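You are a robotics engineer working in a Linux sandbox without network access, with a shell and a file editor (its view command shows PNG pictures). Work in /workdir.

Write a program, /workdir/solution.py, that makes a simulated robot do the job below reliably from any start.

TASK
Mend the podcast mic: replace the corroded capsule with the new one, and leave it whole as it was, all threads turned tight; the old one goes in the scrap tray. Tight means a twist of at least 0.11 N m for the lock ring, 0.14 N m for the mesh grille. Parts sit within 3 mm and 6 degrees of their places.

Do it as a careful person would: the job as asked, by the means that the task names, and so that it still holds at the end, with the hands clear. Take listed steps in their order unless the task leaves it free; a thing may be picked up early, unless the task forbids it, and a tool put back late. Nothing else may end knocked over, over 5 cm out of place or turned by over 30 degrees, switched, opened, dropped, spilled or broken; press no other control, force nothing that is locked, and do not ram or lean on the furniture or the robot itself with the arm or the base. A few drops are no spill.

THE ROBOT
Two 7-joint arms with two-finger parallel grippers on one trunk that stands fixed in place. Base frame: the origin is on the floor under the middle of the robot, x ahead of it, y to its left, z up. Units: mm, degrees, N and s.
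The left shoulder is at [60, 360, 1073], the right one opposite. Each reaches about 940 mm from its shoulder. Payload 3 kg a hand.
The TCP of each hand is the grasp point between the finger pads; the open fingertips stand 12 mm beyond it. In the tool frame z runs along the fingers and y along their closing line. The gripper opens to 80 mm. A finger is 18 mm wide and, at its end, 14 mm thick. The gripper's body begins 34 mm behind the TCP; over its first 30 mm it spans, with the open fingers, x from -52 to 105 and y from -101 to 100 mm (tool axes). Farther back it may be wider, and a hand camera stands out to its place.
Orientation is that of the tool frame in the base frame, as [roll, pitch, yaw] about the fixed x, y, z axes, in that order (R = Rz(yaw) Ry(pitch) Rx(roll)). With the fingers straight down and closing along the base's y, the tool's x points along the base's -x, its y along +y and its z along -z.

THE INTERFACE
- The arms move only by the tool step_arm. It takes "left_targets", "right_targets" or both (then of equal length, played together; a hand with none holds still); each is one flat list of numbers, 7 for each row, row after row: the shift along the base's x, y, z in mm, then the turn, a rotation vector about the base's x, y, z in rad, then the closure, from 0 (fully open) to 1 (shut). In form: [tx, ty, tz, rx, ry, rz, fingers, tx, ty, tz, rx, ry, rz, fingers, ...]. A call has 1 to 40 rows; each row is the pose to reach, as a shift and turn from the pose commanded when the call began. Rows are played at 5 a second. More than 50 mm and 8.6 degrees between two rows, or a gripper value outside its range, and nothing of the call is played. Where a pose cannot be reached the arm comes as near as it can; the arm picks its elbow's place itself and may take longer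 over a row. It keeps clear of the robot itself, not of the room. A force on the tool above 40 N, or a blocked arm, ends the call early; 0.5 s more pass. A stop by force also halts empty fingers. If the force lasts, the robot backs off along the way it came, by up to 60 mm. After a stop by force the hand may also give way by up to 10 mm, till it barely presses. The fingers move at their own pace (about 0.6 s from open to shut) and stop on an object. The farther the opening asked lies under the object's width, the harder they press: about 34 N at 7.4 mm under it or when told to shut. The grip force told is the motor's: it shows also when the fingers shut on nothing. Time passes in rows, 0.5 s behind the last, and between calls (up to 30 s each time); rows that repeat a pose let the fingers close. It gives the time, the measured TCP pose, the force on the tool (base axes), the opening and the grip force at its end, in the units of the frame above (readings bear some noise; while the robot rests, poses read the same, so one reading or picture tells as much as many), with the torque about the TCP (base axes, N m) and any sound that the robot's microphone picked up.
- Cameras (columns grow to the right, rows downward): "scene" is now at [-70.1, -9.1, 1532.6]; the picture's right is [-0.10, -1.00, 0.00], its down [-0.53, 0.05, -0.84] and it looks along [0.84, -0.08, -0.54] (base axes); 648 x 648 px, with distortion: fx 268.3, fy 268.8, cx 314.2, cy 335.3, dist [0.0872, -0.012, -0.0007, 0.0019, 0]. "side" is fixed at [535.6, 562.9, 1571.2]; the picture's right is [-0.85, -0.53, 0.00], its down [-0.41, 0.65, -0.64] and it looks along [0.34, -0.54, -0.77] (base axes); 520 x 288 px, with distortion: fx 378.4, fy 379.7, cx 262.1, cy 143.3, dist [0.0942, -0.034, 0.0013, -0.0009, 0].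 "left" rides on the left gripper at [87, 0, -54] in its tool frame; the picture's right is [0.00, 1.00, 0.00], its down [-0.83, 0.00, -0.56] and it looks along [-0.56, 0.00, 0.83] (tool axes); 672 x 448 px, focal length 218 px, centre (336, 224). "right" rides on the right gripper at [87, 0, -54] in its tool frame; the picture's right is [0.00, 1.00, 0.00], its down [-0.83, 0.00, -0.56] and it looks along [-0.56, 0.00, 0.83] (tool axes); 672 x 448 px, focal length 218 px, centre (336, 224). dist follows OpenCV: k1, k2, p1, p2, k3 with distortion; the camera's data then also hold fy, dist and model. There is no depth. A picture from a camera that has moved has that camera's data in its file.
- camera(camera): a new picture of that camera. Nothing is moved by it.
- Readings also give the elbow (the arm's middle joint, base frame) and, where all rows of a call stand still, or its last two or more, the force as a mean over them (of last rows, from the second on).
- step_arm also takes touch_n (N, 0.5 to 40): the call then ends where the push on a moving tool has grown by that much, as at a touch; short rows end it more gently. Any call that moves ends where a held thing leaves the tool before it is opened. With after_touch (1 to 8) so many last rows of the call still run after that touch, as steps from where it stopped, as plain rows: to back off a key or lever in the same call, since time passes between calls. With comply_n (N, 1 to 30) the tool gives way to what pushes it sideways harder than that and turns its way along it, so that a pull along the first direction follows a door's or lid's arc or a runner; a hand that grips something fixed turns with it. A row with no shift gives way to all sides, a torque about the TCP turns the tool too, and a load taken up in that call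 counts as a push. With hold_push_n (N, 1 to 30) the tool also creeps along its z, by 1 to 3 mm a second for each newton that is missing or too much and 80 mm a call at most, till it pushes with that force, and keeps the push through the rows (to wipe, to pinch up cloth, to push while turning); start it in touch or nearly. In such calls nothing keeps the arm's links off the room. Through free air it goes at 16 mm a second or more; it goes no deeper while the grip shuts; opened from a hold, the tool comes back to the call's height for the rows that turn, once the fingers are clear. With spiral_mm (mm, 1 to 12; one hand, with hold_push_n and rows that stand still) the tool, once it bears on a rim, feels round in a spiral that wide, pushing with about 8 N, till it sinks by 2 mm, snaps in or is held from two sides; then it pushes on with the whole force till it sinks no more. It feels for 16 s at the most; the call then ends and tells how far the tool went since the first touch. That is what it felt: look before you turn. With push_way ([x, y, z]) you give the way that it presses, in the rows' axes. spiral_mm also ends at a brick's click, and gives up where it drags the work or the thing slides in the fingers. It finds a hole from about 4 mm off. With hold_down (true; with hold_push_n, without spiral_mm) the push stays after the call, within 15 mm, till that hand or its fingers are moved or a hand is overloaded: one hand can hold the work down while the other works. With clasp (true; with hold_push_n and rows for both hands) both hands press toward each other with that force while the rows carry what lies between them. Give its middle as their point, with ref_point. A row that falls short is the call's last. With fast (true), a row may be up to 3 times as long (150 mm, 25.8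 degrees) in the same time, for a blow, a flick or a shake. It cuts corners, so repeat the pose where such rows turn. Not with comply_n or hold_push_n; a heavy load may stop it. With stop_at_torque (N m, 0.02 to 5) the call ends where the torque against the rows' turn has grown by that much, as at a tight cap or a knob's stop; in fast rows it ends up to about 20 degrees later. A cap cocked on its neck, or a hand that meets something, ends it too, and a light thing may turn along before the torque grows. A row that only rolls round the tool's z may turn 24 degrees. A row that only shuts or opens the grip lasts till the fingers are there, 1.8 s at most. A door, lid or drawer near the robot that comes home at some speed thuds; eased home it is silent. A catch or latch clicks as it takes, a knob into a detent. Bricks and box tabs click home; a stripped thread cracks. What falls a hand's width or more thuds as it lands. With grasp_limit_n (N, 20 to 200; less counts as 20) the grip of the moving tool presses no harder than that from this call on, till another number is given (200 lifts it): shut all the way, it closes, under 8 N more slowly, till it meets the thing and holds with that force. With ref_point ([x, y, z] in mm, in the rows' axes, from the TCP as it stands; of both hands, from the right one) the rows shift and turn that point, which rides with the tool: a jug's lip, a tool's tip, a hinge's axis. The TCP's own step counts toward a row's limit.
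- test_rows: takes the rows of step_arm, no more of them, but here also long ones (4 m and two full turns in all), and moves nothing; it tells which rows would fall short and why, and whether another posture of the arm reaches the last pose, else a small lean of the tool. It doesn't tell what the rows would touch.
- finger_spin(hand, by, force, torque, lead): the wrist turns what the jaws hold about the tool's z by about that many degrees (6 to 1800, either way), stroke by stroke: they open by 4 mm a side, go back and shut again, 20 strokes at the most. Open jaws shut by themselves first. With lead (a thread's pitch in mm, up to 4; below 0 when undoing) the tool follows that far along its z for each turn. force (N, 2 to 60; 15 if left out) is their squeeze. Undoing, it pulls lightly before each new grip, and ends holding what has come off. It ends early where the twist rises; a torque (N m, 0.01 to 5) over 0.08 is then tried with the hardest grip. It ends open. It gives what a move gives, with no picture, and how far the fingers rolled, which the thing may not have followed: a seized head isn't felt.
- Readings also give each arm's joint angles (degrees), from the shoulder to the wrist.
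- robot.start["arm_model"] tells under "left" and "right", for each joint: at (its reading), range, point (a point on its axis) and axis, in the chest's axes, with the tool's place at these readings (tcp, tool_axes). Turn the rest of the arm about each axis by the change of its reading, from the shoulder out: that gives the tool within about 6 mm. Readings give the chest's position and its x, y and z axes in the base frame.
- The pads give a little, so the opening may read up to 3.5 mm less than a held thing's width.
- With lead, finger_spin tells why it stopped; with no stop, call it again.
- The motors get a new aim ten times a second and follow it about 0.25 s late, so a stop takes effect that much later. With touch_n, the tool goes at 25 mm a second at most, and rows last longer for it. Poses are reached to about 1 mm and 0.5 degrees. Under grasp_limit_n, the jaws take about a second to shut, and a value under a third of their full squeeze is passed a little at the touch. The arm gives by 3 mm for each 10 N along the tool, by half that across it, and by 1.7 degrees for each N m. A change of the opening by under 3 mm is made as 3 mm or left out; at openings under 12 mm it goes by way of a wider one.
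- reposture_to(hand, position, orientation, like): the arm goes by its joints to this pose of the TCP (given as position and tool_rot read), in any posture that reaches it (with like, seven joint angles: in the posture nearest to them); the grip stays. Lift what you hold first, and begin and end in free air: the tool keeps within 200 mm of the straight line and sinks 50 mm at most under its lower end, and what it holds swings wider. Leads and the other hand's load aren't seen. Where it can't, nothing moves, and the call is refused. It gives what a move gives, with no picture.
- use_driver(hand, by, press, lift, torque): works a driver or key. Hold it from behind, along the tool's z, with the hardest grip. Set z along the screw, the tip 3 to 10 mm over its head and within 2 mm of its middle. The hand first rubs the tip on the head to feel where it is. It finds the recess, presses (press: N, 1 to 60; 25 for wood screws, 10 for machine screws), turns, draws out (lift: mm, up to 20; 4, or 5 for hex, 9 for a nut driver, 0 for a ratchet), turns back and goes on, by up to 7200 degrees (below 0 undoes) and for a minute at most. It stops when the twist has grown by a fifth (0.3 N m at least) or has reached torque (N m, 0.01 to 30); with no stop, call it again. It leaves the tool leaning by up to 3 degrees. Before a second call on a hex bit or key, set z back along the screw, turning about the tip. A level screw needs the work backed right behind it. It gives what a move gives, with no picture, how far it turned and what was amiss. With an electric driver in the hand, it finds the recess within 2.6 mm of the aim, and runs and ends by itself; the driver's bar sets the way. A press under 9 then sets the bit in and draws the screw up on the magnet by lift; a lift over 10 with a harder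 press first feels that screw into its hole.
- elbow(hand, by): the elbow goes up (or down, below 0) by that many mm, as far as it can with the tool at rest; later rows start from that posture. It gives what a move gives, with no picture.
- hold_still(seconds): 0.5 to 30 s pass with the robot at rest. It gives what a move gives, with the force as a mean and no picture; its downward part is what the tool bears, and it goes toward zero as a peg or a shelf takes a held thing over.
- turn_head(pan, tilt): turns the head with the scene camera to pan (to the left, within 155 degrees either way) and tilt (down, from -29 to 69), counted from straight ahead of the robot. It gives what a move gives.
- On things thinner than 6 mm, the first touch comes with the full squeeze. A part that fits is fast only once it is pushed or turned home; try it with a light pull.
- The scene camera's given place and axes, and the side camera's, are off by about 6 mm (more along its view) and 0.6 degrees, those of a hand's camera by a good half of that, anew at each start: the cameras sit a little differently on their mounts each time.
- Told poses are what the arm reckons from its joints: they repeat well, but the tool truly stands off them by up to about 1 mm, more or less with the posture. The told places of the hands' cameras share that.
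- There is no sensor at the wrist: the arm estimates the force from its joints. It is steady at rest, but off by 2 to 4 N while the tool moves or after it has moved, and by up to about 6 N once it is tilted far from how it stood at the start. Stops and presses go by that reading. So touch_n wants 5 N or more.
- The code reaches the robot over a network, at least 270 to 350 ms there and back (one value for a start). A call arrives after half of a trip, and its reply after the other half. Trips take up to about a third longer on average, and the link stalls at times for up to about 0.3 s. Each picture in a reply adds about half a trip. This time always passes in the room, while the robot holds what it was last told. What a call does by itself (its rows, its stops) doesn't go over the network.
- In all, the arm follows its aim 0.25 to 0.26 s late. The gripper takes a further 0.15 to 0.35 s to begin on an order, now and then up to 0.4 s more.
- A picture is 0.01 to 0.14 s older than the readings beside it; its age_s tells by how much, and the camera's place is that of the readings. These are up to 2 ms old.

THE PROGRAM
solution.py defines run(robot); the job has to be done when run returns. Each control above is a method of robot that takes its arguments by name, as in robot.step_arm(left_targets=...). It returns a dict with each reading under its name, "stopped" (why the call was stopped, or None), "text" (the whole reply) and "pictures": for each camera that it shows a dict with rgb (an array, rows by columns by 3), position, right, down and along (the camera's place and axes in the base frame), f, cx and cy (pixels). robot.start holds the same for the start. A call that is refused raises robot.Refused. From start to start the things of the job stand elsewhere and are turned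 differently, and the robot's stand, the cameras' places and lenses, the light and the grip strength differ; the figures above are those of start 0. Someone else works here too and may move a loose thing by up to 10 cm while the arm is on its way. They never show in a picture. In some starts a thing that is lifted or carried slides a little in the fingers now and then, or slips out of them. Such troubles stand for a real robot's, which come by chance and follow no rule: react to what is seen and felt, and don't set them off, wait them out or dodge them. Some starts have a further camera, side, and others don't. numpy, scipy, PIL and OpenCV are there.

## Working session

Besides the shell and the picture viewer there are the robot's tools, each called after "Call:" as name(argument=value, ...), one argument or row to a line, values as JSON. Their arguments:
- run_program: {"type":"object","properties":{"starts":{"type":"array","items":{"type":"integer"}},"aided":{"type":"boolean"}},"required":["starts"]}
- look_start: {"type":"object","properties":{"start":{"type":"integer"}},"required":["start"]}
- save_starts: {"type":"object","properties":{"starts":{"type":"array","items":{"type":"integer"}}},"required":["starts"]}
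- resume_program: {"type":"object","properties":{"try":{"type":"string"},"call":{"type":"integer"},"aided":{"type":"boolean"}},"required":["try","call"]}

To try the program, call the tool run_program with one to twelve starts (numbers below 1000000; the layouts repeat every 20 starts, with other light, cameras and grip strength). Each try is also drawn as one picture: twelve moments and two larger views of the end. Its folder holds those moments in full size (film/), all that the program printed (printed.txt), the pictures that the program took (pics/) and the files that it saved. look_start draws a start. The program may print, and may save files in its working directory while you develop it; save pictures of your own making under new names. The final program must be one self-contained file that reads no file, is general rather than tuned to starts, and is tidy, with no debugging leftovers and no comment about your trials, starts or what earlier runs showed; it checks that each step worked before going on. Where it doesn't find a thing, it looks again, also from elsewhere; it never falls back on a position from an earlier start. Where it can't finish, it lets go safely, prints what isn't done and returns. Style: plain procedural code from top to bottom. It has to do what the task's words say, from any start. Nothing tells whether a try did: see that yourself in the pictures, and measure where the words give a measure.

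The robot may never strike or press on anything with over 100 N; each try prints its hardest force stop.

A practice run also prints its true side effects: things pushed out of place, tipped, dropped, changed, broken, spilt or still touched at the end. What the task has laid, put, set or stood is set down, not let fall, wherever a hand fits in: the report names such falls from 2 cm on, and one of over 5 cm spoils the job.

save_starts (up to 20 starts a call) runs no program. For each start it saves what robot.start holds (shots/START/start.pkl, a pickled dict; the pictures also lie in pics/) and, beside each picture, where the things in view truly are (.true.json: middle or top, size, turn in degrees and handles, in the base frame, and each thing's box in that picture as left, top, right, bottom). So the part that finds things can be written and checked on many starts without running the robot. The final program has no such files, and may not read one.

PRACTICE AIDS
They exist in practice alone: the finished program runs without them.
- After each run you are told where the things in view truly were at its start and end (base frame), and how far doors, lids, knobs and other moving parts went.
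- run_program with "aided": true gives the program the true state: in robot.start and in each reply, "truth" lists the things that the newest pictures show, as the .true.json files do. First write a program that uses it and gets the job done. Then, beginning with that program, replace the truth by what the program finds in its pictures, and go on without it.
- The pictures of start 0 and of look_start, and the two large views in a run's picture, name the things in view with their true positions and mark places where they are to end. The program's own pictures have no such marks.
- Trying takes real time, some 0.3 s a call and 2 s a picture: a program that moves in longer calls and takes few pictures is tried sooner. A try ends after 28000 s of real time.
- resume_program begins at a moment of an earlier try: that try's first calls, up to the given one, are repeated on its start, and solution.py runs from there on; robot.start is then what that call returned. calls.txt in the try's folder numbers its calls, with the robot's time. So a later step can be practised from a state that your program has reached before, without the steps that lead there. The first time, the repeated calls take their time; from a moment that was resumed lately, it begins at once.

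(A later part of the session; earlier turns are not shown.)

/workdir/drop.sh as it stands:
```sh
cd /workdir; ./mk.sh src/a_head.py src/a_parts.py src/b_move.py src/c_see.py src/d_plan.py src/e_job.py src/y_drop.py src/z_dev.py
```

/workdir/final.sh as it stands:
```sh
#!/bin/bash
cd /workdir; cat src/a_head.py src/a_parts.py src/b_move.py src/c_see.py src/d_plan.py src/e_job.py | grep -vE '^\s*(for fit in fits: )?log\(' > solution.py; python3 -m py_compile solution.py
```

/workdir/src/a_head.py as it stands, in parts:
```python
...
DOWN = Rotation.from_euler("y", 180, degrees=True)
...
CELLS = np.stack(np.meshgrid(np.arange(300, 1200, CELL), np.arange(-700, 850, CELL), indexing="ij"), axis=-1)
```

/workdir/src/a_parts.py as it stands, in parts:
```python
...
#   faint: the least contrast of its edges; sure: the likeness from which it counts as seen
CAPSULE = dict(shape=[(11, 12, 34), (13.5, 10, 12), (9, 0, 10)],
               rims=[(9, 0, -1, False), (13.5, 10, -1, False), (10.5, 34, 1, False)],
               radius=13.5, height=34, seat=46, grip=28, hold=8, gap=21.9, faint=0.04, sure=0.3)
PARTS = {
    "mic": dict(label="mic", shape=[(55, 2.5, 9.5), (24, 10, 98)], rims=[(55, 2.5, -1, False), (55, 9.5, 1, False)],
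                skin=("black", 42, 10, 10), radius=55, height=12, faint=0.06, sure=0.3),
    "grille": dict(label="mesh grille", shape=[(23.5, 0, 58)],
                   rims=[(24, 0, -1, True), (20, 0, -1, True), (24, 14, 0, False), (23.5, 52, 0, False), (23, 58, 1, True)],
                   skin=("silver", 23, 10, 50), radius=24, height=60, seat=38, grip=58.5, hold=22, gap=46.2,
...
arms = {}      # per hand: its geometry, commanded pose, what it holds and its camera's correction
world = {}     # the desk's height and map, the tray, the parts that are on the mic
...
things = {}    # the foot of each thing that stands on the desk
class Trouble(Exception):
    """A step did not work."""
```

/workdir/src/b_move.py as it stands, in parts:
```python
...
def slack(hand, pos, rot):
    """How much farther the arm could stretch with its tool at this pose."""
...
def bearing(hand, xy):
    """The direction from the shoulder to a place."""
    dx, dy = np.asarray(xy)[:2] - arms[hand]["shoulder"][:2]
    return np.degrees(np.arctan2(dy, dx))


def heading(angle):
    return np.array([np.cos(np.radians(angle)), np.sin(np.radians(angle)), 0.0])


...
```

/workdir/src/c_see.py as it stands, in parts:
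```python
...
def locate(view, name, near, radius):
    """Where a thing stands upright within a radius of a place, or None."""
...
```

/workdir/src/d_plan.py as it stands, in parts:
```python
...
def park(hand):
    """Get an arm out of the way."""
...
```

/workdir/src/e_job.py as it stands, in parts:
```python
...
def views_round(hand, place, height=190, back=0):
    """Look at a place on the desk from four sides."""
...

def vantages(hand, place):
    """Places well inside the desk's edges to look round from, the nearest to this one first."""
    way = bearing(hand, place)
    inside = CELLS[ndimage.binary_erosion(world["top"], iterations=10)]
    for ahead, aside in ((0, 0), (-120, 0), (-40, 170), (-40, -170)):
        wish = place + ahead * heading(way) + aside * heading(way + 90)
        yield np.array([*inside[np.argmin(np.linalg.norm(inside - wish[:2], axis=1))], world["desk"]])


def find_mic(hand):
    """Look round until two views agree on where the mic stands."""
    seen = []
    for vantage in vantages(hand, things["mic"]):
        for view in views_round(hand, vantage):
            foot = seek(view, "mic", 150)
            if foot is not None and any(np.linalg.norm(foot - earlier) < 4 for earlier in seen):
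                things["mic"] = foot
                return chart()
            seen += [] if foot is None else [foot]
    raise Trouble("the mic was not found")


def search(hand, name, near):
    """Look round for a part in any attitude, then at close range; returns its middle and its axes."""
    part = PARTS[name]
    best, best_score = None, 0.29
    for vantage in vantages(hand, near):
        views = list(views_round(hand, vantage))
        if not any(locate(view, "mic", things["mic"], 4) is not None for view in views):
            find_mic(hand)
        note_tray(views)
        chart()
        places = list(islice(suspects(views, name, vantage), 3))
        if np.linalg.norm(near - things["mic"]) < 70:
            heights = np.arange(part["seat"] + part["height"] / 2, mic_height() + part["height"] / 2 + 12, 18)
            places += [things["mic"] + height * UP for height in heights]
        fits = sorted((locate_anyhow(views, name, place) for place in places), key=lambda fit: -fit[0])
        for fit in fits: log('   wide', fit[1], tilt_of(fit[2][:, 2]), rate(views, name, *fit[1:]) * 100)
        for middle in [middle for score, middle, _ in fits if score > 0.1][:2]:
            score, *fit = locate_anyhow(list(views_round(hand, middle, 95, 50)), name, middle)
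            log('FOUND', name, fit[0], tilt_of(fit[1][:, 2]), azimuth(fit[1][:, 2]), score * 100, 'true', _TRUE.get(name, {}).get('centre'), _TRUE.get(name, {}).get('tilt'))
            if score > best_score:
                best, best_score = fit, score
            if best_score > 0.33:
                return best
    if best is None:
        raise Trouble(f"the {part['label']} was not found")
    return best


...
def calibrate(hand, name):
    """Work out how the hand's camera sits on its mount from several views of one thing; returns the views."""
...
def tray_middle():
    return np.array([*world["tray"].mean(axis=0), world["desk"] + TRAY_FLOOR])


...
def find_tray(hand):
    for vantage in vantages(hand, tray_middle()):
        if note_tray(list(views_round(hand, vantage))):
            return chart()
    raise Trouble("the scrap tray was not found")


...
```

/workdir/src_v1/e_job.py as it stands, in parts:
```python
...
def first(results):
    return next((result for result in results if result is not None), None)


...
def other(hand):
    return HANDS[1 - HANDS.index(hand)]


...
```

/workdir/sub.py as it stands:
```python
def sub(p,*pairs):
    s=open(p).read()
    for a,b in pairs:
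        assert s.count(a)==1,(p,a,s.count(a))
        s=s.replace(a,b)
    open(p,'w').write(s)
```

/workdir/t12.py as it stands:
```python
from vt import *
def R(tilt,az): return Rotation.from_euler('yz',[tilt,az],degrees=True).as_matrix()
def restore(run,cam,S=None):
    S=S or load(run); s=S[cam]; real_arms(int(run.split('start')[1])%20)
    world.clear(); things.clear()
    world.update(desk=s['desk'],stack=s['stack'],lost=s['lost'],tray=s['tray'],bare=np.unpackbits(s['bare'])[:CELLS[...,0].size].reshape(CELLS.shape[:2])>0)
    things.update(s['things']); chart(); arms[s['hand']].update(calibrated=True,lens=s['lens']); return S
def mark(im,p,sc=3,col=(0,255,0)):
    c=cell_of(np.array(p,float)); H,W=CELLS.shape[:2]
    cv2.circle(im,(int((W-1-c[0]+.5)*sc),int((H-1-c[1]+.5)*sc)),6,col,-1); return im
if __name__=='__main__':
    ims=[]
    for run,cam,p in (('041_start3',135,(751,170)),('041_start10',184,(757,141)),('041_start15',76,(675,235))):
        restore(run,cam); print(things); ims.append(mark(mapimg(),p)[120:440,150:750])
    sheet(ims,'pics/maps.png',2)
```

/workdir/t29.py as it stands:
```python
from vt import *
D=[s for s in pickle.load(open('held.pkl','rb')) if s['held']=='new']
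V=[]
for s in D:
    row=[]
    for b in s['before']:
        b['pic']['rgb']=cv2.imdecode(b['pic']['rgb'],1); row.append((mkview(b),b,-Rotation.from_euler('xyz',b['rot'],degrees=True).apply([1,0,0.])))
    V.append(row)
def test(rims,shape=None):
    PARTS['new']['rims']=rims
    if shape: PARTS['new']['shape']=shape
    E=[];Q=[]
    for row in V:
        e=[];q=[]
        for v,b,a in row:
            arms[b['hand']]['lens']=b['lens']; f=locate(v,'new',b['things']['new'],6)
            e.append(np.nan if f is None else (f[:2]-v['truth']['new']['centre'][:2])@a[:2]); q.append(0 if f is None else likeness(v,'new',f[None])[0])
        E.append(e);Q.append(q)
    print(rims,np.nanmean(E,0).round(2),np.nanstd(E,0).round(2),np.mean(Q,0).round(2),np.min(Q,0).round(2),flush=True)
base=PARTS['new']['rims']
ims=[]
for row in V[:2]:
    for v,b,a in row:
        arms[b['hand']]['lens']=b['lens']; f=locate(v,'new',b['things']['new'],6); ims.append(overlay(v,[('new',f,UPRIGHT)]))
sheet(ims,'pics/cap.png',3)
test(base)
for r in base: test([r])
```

View /workdir/pics/cap2.png

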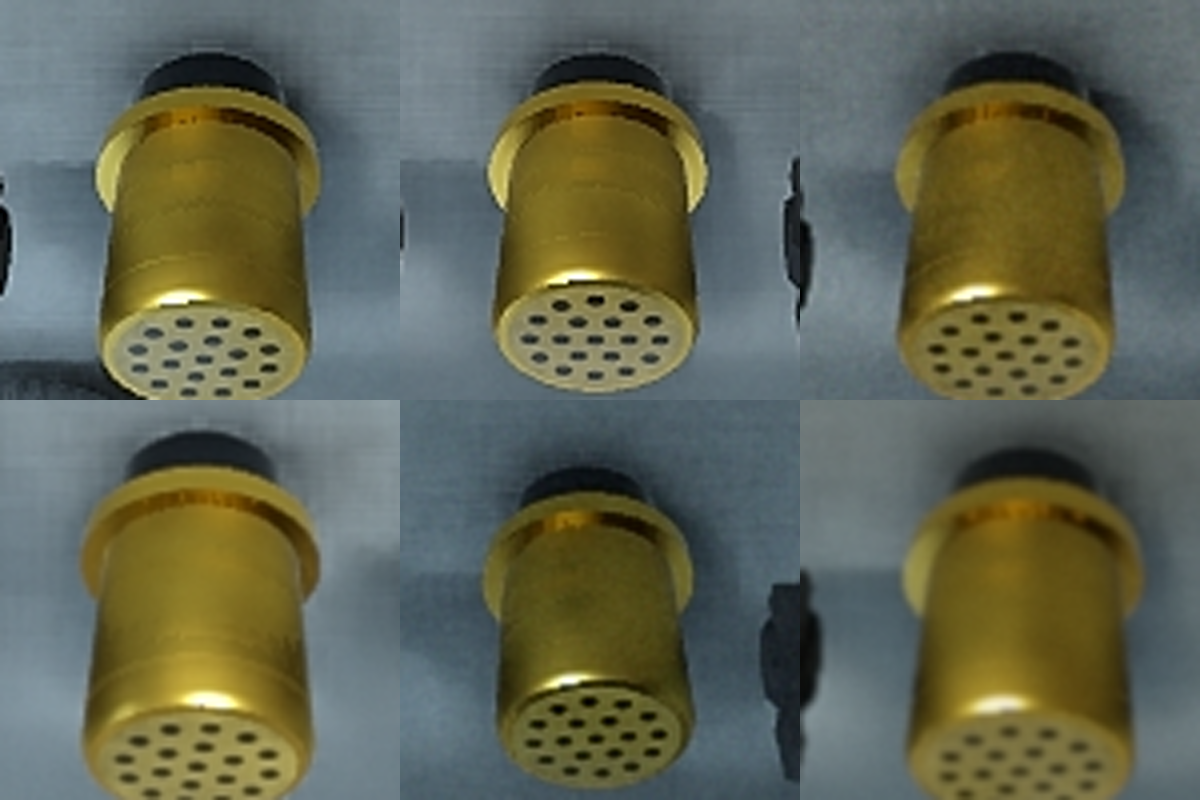

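```bash
cd /workdir && cat > t30.py <<'EOF'
exec(open('t29.py').read().split("base=PARTS")[0])
for R,lo,rim,pin in ((13.5,7,10,9),(13.5,7,11,9),(13.5,7,12,9),(13.2,7,11,9),(13.2,7,11.5,9),(13.2,8,12,9),(13,8,11,9),(13,8,11.5,9),(13,10,11.5,9)):
    test([(pin,0,-1,False),(R,rim,-1,False),(10.5,34,1,False)],[(11,12,34),(R,lo,12),(pin,0,lo)])
EOF
python3 t30.py
```

```text
[(9, 0, -1, False), (13.5, 10, -1, False), (10.5, 34, 1, False)] [0.73 0.95 0.66] [0.88 0.83 0.96] [0.59 0.59 0.56] [0.5  0.5  0.49]
[(9, 0, -1, False), (13.5, 11, -1, False), (10.5, 34, 1, False)] [0.59 0.73 0.15] [0.88 0.82 0.96] [0.6  0.6  0.54] [0.52 0.51 0.44]
[(9, 0, -1, False), (13.5, 12, -1, False), (10.5, 34, 1, False)] [0.4  0.48 0.75] [0.84 0.82 1.2 ] [0.6  0.6  0.53] [0.51 0.51 0.39]
[(9, 0, -1, False), (13.2, 11, -1, False), (10.5, 34, 1, False)] [0.46 0.52 0.1 ] [0.86 0.82 1.04] [0.6  0.6  0.53] [0.52 0.52 0.42]
[(9, 0, -1, False), (13.2, 11.5, -1, False), (10.5, 34, 1, False)] [0.36 0.41 0.53] [0.85 0.82 1.22] [0.59 0.6  0.52] [0.52 0.51 0.39]
[(9, 0, -1, False), (13.2, 12, -1, False), (10.5, 34, 1, False)] [0.29 0.29 0.97] [0.84 0.82 1.05] [0.59 0.6  0.54] [0.5  0.5  0.46]
[(9, 0, -1, False), (13, 11, -1, False), (10.5, 34, 1, False)] [0.44 0.44 0.3 ] [0.84 0.82 1.22] [0.59 0.59 0.53] [0.51 0.51 0.41]
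[(9, 0, -1, False), (13, 11.5, -1, False), (10.5, 34, 1, False)] [0.31 0.31 0.71] [0.85 0.83 1.19] [0.58 0.59 0.53] [0.5  0.5  0.39]
[(9, 0, -1, False), (13, 11.5, -1, False), (10.5, 34, 1, False)] [0.38 0.41 0.71] [0.83 0.82 1.19] [0.57 0.58 0.53] [0.5  0.5  0.39]
```

```bash
cd /workdir && cat > ed51.py <<'EOF'
from sub import sub
sub('src/a_parts.py',
('''shape=[(11, 12, 34), (13.5, 10, 12), (9, 0, 10)],
               rims=[(9, 0, -1, False), (13.5, 10, -1, False), (10.5, 34, 1, False)],''',
'''shape=[(11, 12, 34), (13.2, 8, 12), (9, 0, 8)],
               rims=[(9, 0, -1, False), (13.2, 11, -1, False), (10.5, 34, 1, False)],'''))
EOF
python3 ed51.py; cat t19.py; cat vt.py | head -60; ls runs | awk -F_ '{print $1}' | sort | uniq -c | tail -15; df -h /workdir | tail -1
```

```text
from t12 import *
import re,glob,os
def setup2(S,c):
    s=S[c]; world.clear(); things.clear(); world.update(desk=s['desk'],stack=s['stack'],tray=s['tray']); things.update(s['things']); arms[s['hand']]['lens']=s['lens']
    return [mkview(S[i]) for i in range(c-3,c+1)]
if __name__=='__main__':
  for run,cs in (('046_start17',(115,)),('041_start3',(107,115)),('046_start11',(25,29,37,128,155)),('046_start18',(25,29,37)),('045_start17',(25,91)),('043_start10',(79,25,126))):
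    S=load(run); c=0
    for l in open(f'runs/{run}/log.txt'):
        m=re.match(r'#\d+ cam(\d+)',l)
        if m: c=int(m.group(1))
        if l.startswith('FOUND') and c in cs:
            g=re.match(r'FOUND (\w+) (\[.*?\]) (\S+)',l); V=setup2(S,c); t0=time.time()
            sc,m,ax=locate_anyhow(V,g.group(1),np.array(eval(g.group(2))))
            print(run,c,g.group(1),'was',g.group(2),g.group(3),'now %.2f'%sc,np.round(m),'%.0f'%tilt_of(ax[:,2]),np.round(np.sort(rate(V,g.group(1),m,ax)),2),l[l.index('true'):].strip(),'%.0fs'%(time.time()-t0),flush=True)
    del S
# offline harness: loads the vision source
import numpy as np, cv2, pickle, sys, time
from shotlib import *
for f in ('a_head','a_parts','b_move','c_see','d_plan'): exec(open(f'src/{f}.py').read())
for h in HANDS: arms[h]=dict(lens=np.zeros(6))
NAMES={'podcast mic': 'mic', 'new capsule': 'new', 'corroded capsule': 'old', 'pop liner': 'liner', 'lock ring': 'ring', 'mesh grille': 'grille', 'scrap tray': 'tray'}
def mkview(s):
    v=prepare(s['hand'],s['pic'],np.array(s['pos'],float),Rotation.from_euler('xyz',s['rot'],degrees=True),s['gap'])
    v['truth']={NAMES[t['name']]:t for t in (s['truth'] or []) if t['name'] in NAMES}; v['raw']=s['pic']['rgb']; return v
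def tfoot(v,n):
    t=v['truth'][n]; return np.array([*t['centre'][:2],t['foot_top_z'][0]],float)
def overlay(v,items,box=None,sc=4):
    im=v['raw']
    ats=[]
    for n,foot,rot in items:
        _,at,nr,sh,us=projected(v,n,foot[None],rot,2.0); ats.append(at[0][us[0]])
    A=np.concatenate(ats)
    if box is None:
        c=(A.min(0)+A.max(0))/2; w=max(np.ptp(A,axis=0).max()/2+12,25); box=[int(c[0]-w),int(c[1]-w),int(2*w)]
    x0,y0,w=box; S=320; k=S/w
    M=np.array([[k,0,-k*(x0-.5)-.5],[0,k,-k*(y0-.5)-.5]])
    o=cv2.warpAffine(im,M,(S,S),flags=cv2.INTER_CUBIC)
    for p in A@M[:,:2].T+M[:,2]: cv2.circle(o,(int(p[0]*8),int(p[1]*8)),6,(255,0,255),-1,cv2.LINE_AA,3)
    return o[::-1,::-1].copy()

def real_arms(start=0):
    global robot
    class R: pass
    robot=R(); robot.start=pickle.load(open(f'shots/{start}/start.pkl','rb')); set_up_arms()
def mapimg(sc=3):
    im=np.zeros(CELLS.shape[:2]+(3,),np.uint8)
    im[world['open']]=(200,200,200); h=obstacles()-world['desk']
    im[...,0]=np.where(h>0,np.clip(80+h,0,255),im[...,0]); im[h>0,1]=np.where(world['open'][h>0],120,0); im[h>0,2]=0
    return cv2.resize(im[::-1,::-1],None,fx=sc,fy=sc,interpolation=cv2.INTER_NEAREST)
      1 035
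      1 036
      1 037
      1 038
      1 039
      1 040
      3 041
      1 042
      3 043
      6 044
      4 045
      4 046
      8 047
     12 048
     12 049
/dev/vda        252G   10G   72G  13% /
```

```bash
cd /workdir && cat LL; ./LL 049_start43 'TROUBLE|FOUND|slipped|left the tool|wide' | cut -c1-260 | head -40; cat > /tmp/t19b.py <<'EOF'
EOF
timeout 500 python3 t19.py
```

```text
#!/usr/bin/env python3
# compact log: LL run [regex to keep] [from call] [to call]
import sys,re,glob
d=sorted(glob.glob(f'/workdir/runs/{sys.argv[1]}*'))[-1]
pat=sys.argv[2] if len(sys.argv)>2 else '.'
a=int(sys.argv[3]) if len(sys.argv)>3 else 0; b=int(sys.argv[4]) if len(sys.argv)>4 else 1e9
n=0
for l in open(d+'/log.txt'):
    m=re.match(r'#(\d+) ',l)
    if m: n=int(m.group(1))
    if not a<=n<=b or not re.search(pat,l): continue
    l=l.rstrip().replace(', ',',')
    m=re.match(r'#(\d+) [\d.]+ (\S*) (\w) (\S+) \[(\S+),(\S+),(\S+)\] F (\S+) Mz (\S+) gap (\S+) \S+ j (\S+) (\S+) (\S+) (.*)',l)
    if m:
        g=m.groups(); ex=re.sub(r'\{.*?\}','',g[13]); ex=re.sub(r' \(\w+ hand\): the force on the tool changed.*','t',ex)
        l=f"#{g[0]} {'<'.join(x[:7] for x in g[1].split('<')[:2])} {g[2]}{g[3]} y{float(g[6]):.0f} F{g[7]} M{g[8]} g{g[9]} {ex.strip()[:90]}"
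    print(l.replace('.0,',',').replace('.0]',']')[:210])
   wide [761,181.8,756.8] 0.5 [55,0,52,43.5]
   wide [761,181.7,756.7] 0.6 [54.9,0,52.3,43.1]
   wide [680.6,27.6,800.6] 23.9 [0,0,0,0]
   wide [677,26.4,811.6] 166.2 [0,0,0,0]
   wide [677.2,29.8,825] 14.2 [0,0,0,0]
   wide [679.8,27.1,845.4] 171.4 [0,0,0,0]
FOUND new [760.4,181.7,756.8] 0.3 -155.3 51.1 true [760,182,757] 0
TROUBLE the lock ring does not go onto the mic
   wide [784.9,105.5,746.8] 0.5 [62.5,73.6,69.4,71.2]
   wide [928.9,199.2,753.4] 74.7 [37,15.1,16.9,39.3]
   wide [675,185,746.2] 0.0 [23,23.2,25.4,19.8]
FOUND ring [784.8,105.2,746.6] 0.5 -112.1 63.7 true [784,106,747] 0
#299 travel<seat l[651.7,-40,909.6] y137 F[-0.4,0.2,0.4] M0.1 g0.0 ['STOP 6 (left hand): the held thing left the tool; M']
TROUBLE the mesh grille slipped out of the fingers
   wide [835.6,-266.2,772.2] 60.5 [59.3,17.1,18.3,0]
   wide [788.9,-256.1,775] 40.7 [6.9,28.6,29.8,0]
   wide [757.1,-106.5,767.1] 8.7 [18.7,15.3,12.5,0]
FOUND grille [843.3,-273.3,781.1] 92.2 -147.7 14.0 true [890,446,764] 90
FOUND grille [798.2,-256.1,766] 92.8 0.0 11.6 true [890,446,764] 90
   wide [599,-254.7,766.4] 69.2 [18.7,11.6,35.4,0]
   wide [725.5,-129.3,759.8] 89.5 [0,17.7,15.5,17.4]
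   wide [523.4,-148.5,772.6] 80.2 [0,21.4,25.1,0]
FOUND grille [603.9,-258.3,772.2] 43.7 145.8 15.9 true [890,446,764] 90
FOUND grille [729.8,-133.9,769.1] 13.3 41.7 14.1 true [890,446,764] 90
   wide [922.9,184.5,775.5] 129.5 [43,16.7,39.9,0]
   wide [909,34.5,776.3] 133.7 [31.4,28.3,25.8,0]
   wide [929.9,208.1,771] 132.3 [24,21.6,32.2,0]
FOUND grille [926.7,188.8,774.4] 120.9 176.4 22.7 true [890,446,764] 90
FOUND grille [916.3,31.2,782] 71.5 -1.4 21.1 true [890,446,764] 90
   wide [748.7,-148.2,780.3] 28.7 [6.8,37.1,25,16.5]
   wide [571.2,-265.1,768] 121.3 [8.9,24,34.3,6.2]
   wide [531.7,-277.6,767.3] 71.8 [29.1,26.3,16.5,0]
FOUND grille [748.6,-156.5,789.8] 135.6 89.3 11.6 true [890,446,764] 90
FOUND grille [572.5,-263.5,778.2] 62.4 -90.2 16.2 true [890,446,764] 90
TROUBLE the mesh grille was not found
   wide [833.3,-265.5,772.5] 60.3 [60.7,14.3,17,0]
   wide [758.2,-106.3,764.9] 3.3 [18.2,12.5,12,24.5]
   wide [791.4,-264.4,760.2] 88.2 [21.5,22.7,17.7,0]
FOUND grille [843.4,-267.3,780.6] 90.1 -133.9 12.9 true [890,446,764] 90
FOUND grille [750.2,-109.3,770.3] 138.0 61.4 11.2 true [890,446,764] 90
046_start17 115 new was [689.7, 105.0, 788.8] 43.4 now 0.20 [687. 109. 795.] 91 [0.17 0.19 0.22 0.23] true [886.0, 96.0, 753.0] 97 2s
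041_start3 107 new was [675.1, 34.4, 792.7] 112.5 now 0.22 [673.  37. 795.] 95 [0.15 0.24 0.24 0.27] true [760.0, 182.0, 757.0] 0 3s
041_start3 115 new was [677.8, 37.8, 791.2] 116.7 now 0.17 [677.  47. 800.] 121 [0.08 0.09 0.2  0.32] true [760.0, 182.0, 757.0] 0 2s
046_start11 25 grille was [680.2, -2.1, 764.8] 89.6 now 0.35 [680.  -2. 765.] 90 [0.33 0.35 0.35 0.38] true [682.0, -2.0, 764.0] 90 7s
046_start11 29 grille was [700.4, -3.5, 764.7] 133.9 now 0.21 [695.  -2. 770.] 131 [0.15 0.2  0.21 0.28] true [682.0, -2.0, 764.0] 90 7s
046_start11 37 grille was [680.1, -2.2, 764.6] 89.4 now 0.35 [680.  -2. 764.] 91 [0.3  0.36 0.36 0.37] true [682.0, -2.0, 764.0] 90 7s
046_start11 128 new was [805.4, -9.2, 757.6] 2.0 now 0.52 [806.  -9. 757.] 1 [0.46 0.53 0.54 0.55] true [807.0, -8.0, 757.0] 0 8s
046_start11 155 new was [726.2, -38.3, 752.4] 94.8 now 0.49 [726. -39. 753.] 95 [0.41 0.49 0.51 0.54] true [726.0, -38.0, 753.0] 97 5s
046_start18 25 grille was [977.9, 313.1, 778.5] 57.7 now 0.26 [978. 313. 779.] 57 [0.03 0.22 0.29 0.5 ] true [-488.0, 145.0, 24.0] 90 14s
046_start18 29 grille was [986.7, 255.6, 766.3] 40.3 now 0.27 [981. 252. 775.] 58 [0.06 0.26 0.3  0.47] true [-488.0, 145.0, 24.0] 90 9s
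046_start18 37 grille was [981.4, 252.7, 776.0] 58.8 now 0.28 [981. 252. 776.] 59 [0.09 0.26 0.3  0.46] true [-488.0, 145.0, 24.0] 90 13s
045_start17 25 grille was [686.5, 105.2, 811.8] 1.2 now 0.54 [686. 105. 812.] 1 [0.51 0.51 0.55 0.6 ] true [686.0, 105.0, 811.0] 0 8s
045_start17 91 old was [525.9, 89.9, 734.8] 122.2 now 0.00 [526.  90. 735.] 0 [0.   0.06 0.08 0.08] true [620.0, -303.0, 13.0] 97 0s
043_start10 25 grille was [717.0, 199.4, 772.4] 72.5 now 0.43 [717. 199. 772.] 73 [0.39 0.42 0.43 0.46] true [717.0, 200.0, 771.0] 73 11s
043_start10 79 ring was [777.2, 224.2, 799.5] 1.2 now 0.45 [777. 224. 799.] 1 [0.4  0.42 0.44 0.52] true [777.0, 224.0, 798.0] 0 5s
043_start10 126 new was [705.5, 274.5, 752.8] 97.0 now 0.46 [706. 275. 753.] 96 [0.42 0.44 0.47 0.5 ] true [705.0, 275.0, 753.0] 97 5s
```

```bash
cd /workdir && cat > ed52.py <<'EOF'
from sub import sub
sub('src/e_job.py',
('''def vantages(hand, place):
    """Places well inside the desk's edges to look round from, the nearest to this one first."""
    way = bearing(hand, place)
    inside = CELLS[ndimage.binary_erosion(world["top"], iterations=10)]
    for ahead, aside in ((0, 0), (-120, 0), (-40, 170), (-40, -170)):
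        wish = place + ahead * heading(way) + aside * heading(way + 90)
        yield np.array([*inside[np.argmin(np.linalg.norm(inside - wish[:2], axis=1))], world["desk"]])
''','''def vantages(place, farthest=170):
    """Places well inside the desk's edges to look round from, the nearest to this one first."""
    shifts = [(0, 0), (-120, 0)] + [(-40, side * far) for far in range(170, farthest + 1, 170) for side in (1, -1)]
    used = []
    for shift in shifts:
        inside = CELLS[ndimage.binary_erosion(world["top"], iterations=10)]
        spot = inside[np.argmin(np.linalg.norm(inside - place[:2] - shift, axis=1))]
        if all(np.linalg.norm(spot - earlier) > 40 for earlier in used):
            used.append(spot)
            yield np.array([*spot, world["desk"]])
'''),
('vantages(hand, things["mic"])','vantages(things["mic"])'),
('vantages(hand, tray_middle())','vantages(tray_middle())'),
('''    best, best_score = None, 0.29
    for vantage in vantages(hand, near):
        views = list(views_round(hand, vantage))
        if not any(locate(view, "mic", things["mic"], 4) is not None for view in views):
            find_mic(hand)
''','''    for vantage in vantages(near, 680):
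        if slack(hand, vantage, DOWN) < min(slack(other(hand), vantage, DOWN) - 100, -120):
            park(hand)
            hand = other(hand)
            if not arms[hand]["calibrated"]:
                calibrate(hand, "mic")
        views = list(views_round(hand, vantage))
        if np.linalg.norm(vantage - things["mic"]) < 250:
            if all(locate(view, "mic", things["mic"], 4) is None for view in views):
                find_mic(hand)
'''),
('''            if score > best_score:
                best, best_score = fit, score
            if best_score > 0.33:
                return best
    if best is None:
        raise Trouble(f"the {part['label']} was not found")
    return best
''','''            if score > 0.31:
                return fit
    raise Trouble(f"the {part['label']} was not found")
'''),
)
EOF
python3 ed52.py; ./dev.sh; grep -n "seat\|travel" runs/049_start43/calls.txt | head -3; sed -n 295,303p runs/049_start43/calls.txt | cut -c1-200; cat src/y_drop.py; cat drop.sh; ls src; grep -n "resume\|RESUME" -r src *.sh *.py | head
```

```text
295 933.3 s camera
296 934.8 s step_arm
297 937.1 s step_arm
298 938.9 s step_arm
299 940.9 s step_arm
300 942.6 s step_arm
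301 943.7 s step_arm
302 947.2 s step_arm
303 947.6 s camera

# ---- practice only: let go of carried parts at random moments
_rng = None
_drops = dict(grille=1, liner=1, ring=1, old=1, new=1)
_play = play
def play(hand, rows, **options):
    global _rng
    import inspect
    _rng = _rng or np.random.default_rng(int(robot.start['left_position'][0] * 10) + int(robot.start['pictures']['left']['rgb'].sum() % 9973))
    name = arms[hand]['held']
    st = [f.function for f in inspect.stack(0)[1:6]]
    if name and name not in world['stack'] and 'travel' in st and 'turn_up' not in st and _drops[name] and len(rows) > 2 and _rng.random() < (0.25 if 'move' in st else 0.6):
        _drops[name] -= 1
        k = int(_rng.integers(1, len(rows)))
        log('DROP', name, k, len(rows), st[2:5], arms[hand]['pos'] + rows[k][0])
        w = min(arms[hand]['width'] + 8, 80)
        rows = rows[:k] + [(s, t, w) for s, t, _ in rows[k:k + 3]]
        rows += [rows[-1]] * 2 + [(rows[-1][0] + 30 * UP, rows[-1][1], w)] + [(rows[-1][0] + 60 * UP, rows[-1][1], 0)] * 5
    return _play(hand, rows, **options)
cd /workdir; ./mk.sh src/a_head.py src/a_parts.py src/b_move.py src/c_see.py src/d_plan.py src/e_job.py src/y_drop.py src/z_dev.py
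a_head.py
a_parts.py
b_move.py
c_see.py
d_plan.py
e_job.py
x1.py
x_collect.py
x_exp.py
x_turns.py
y_drop.py
z_dev.py
src/x_exp.py:5:def resume(r):
```

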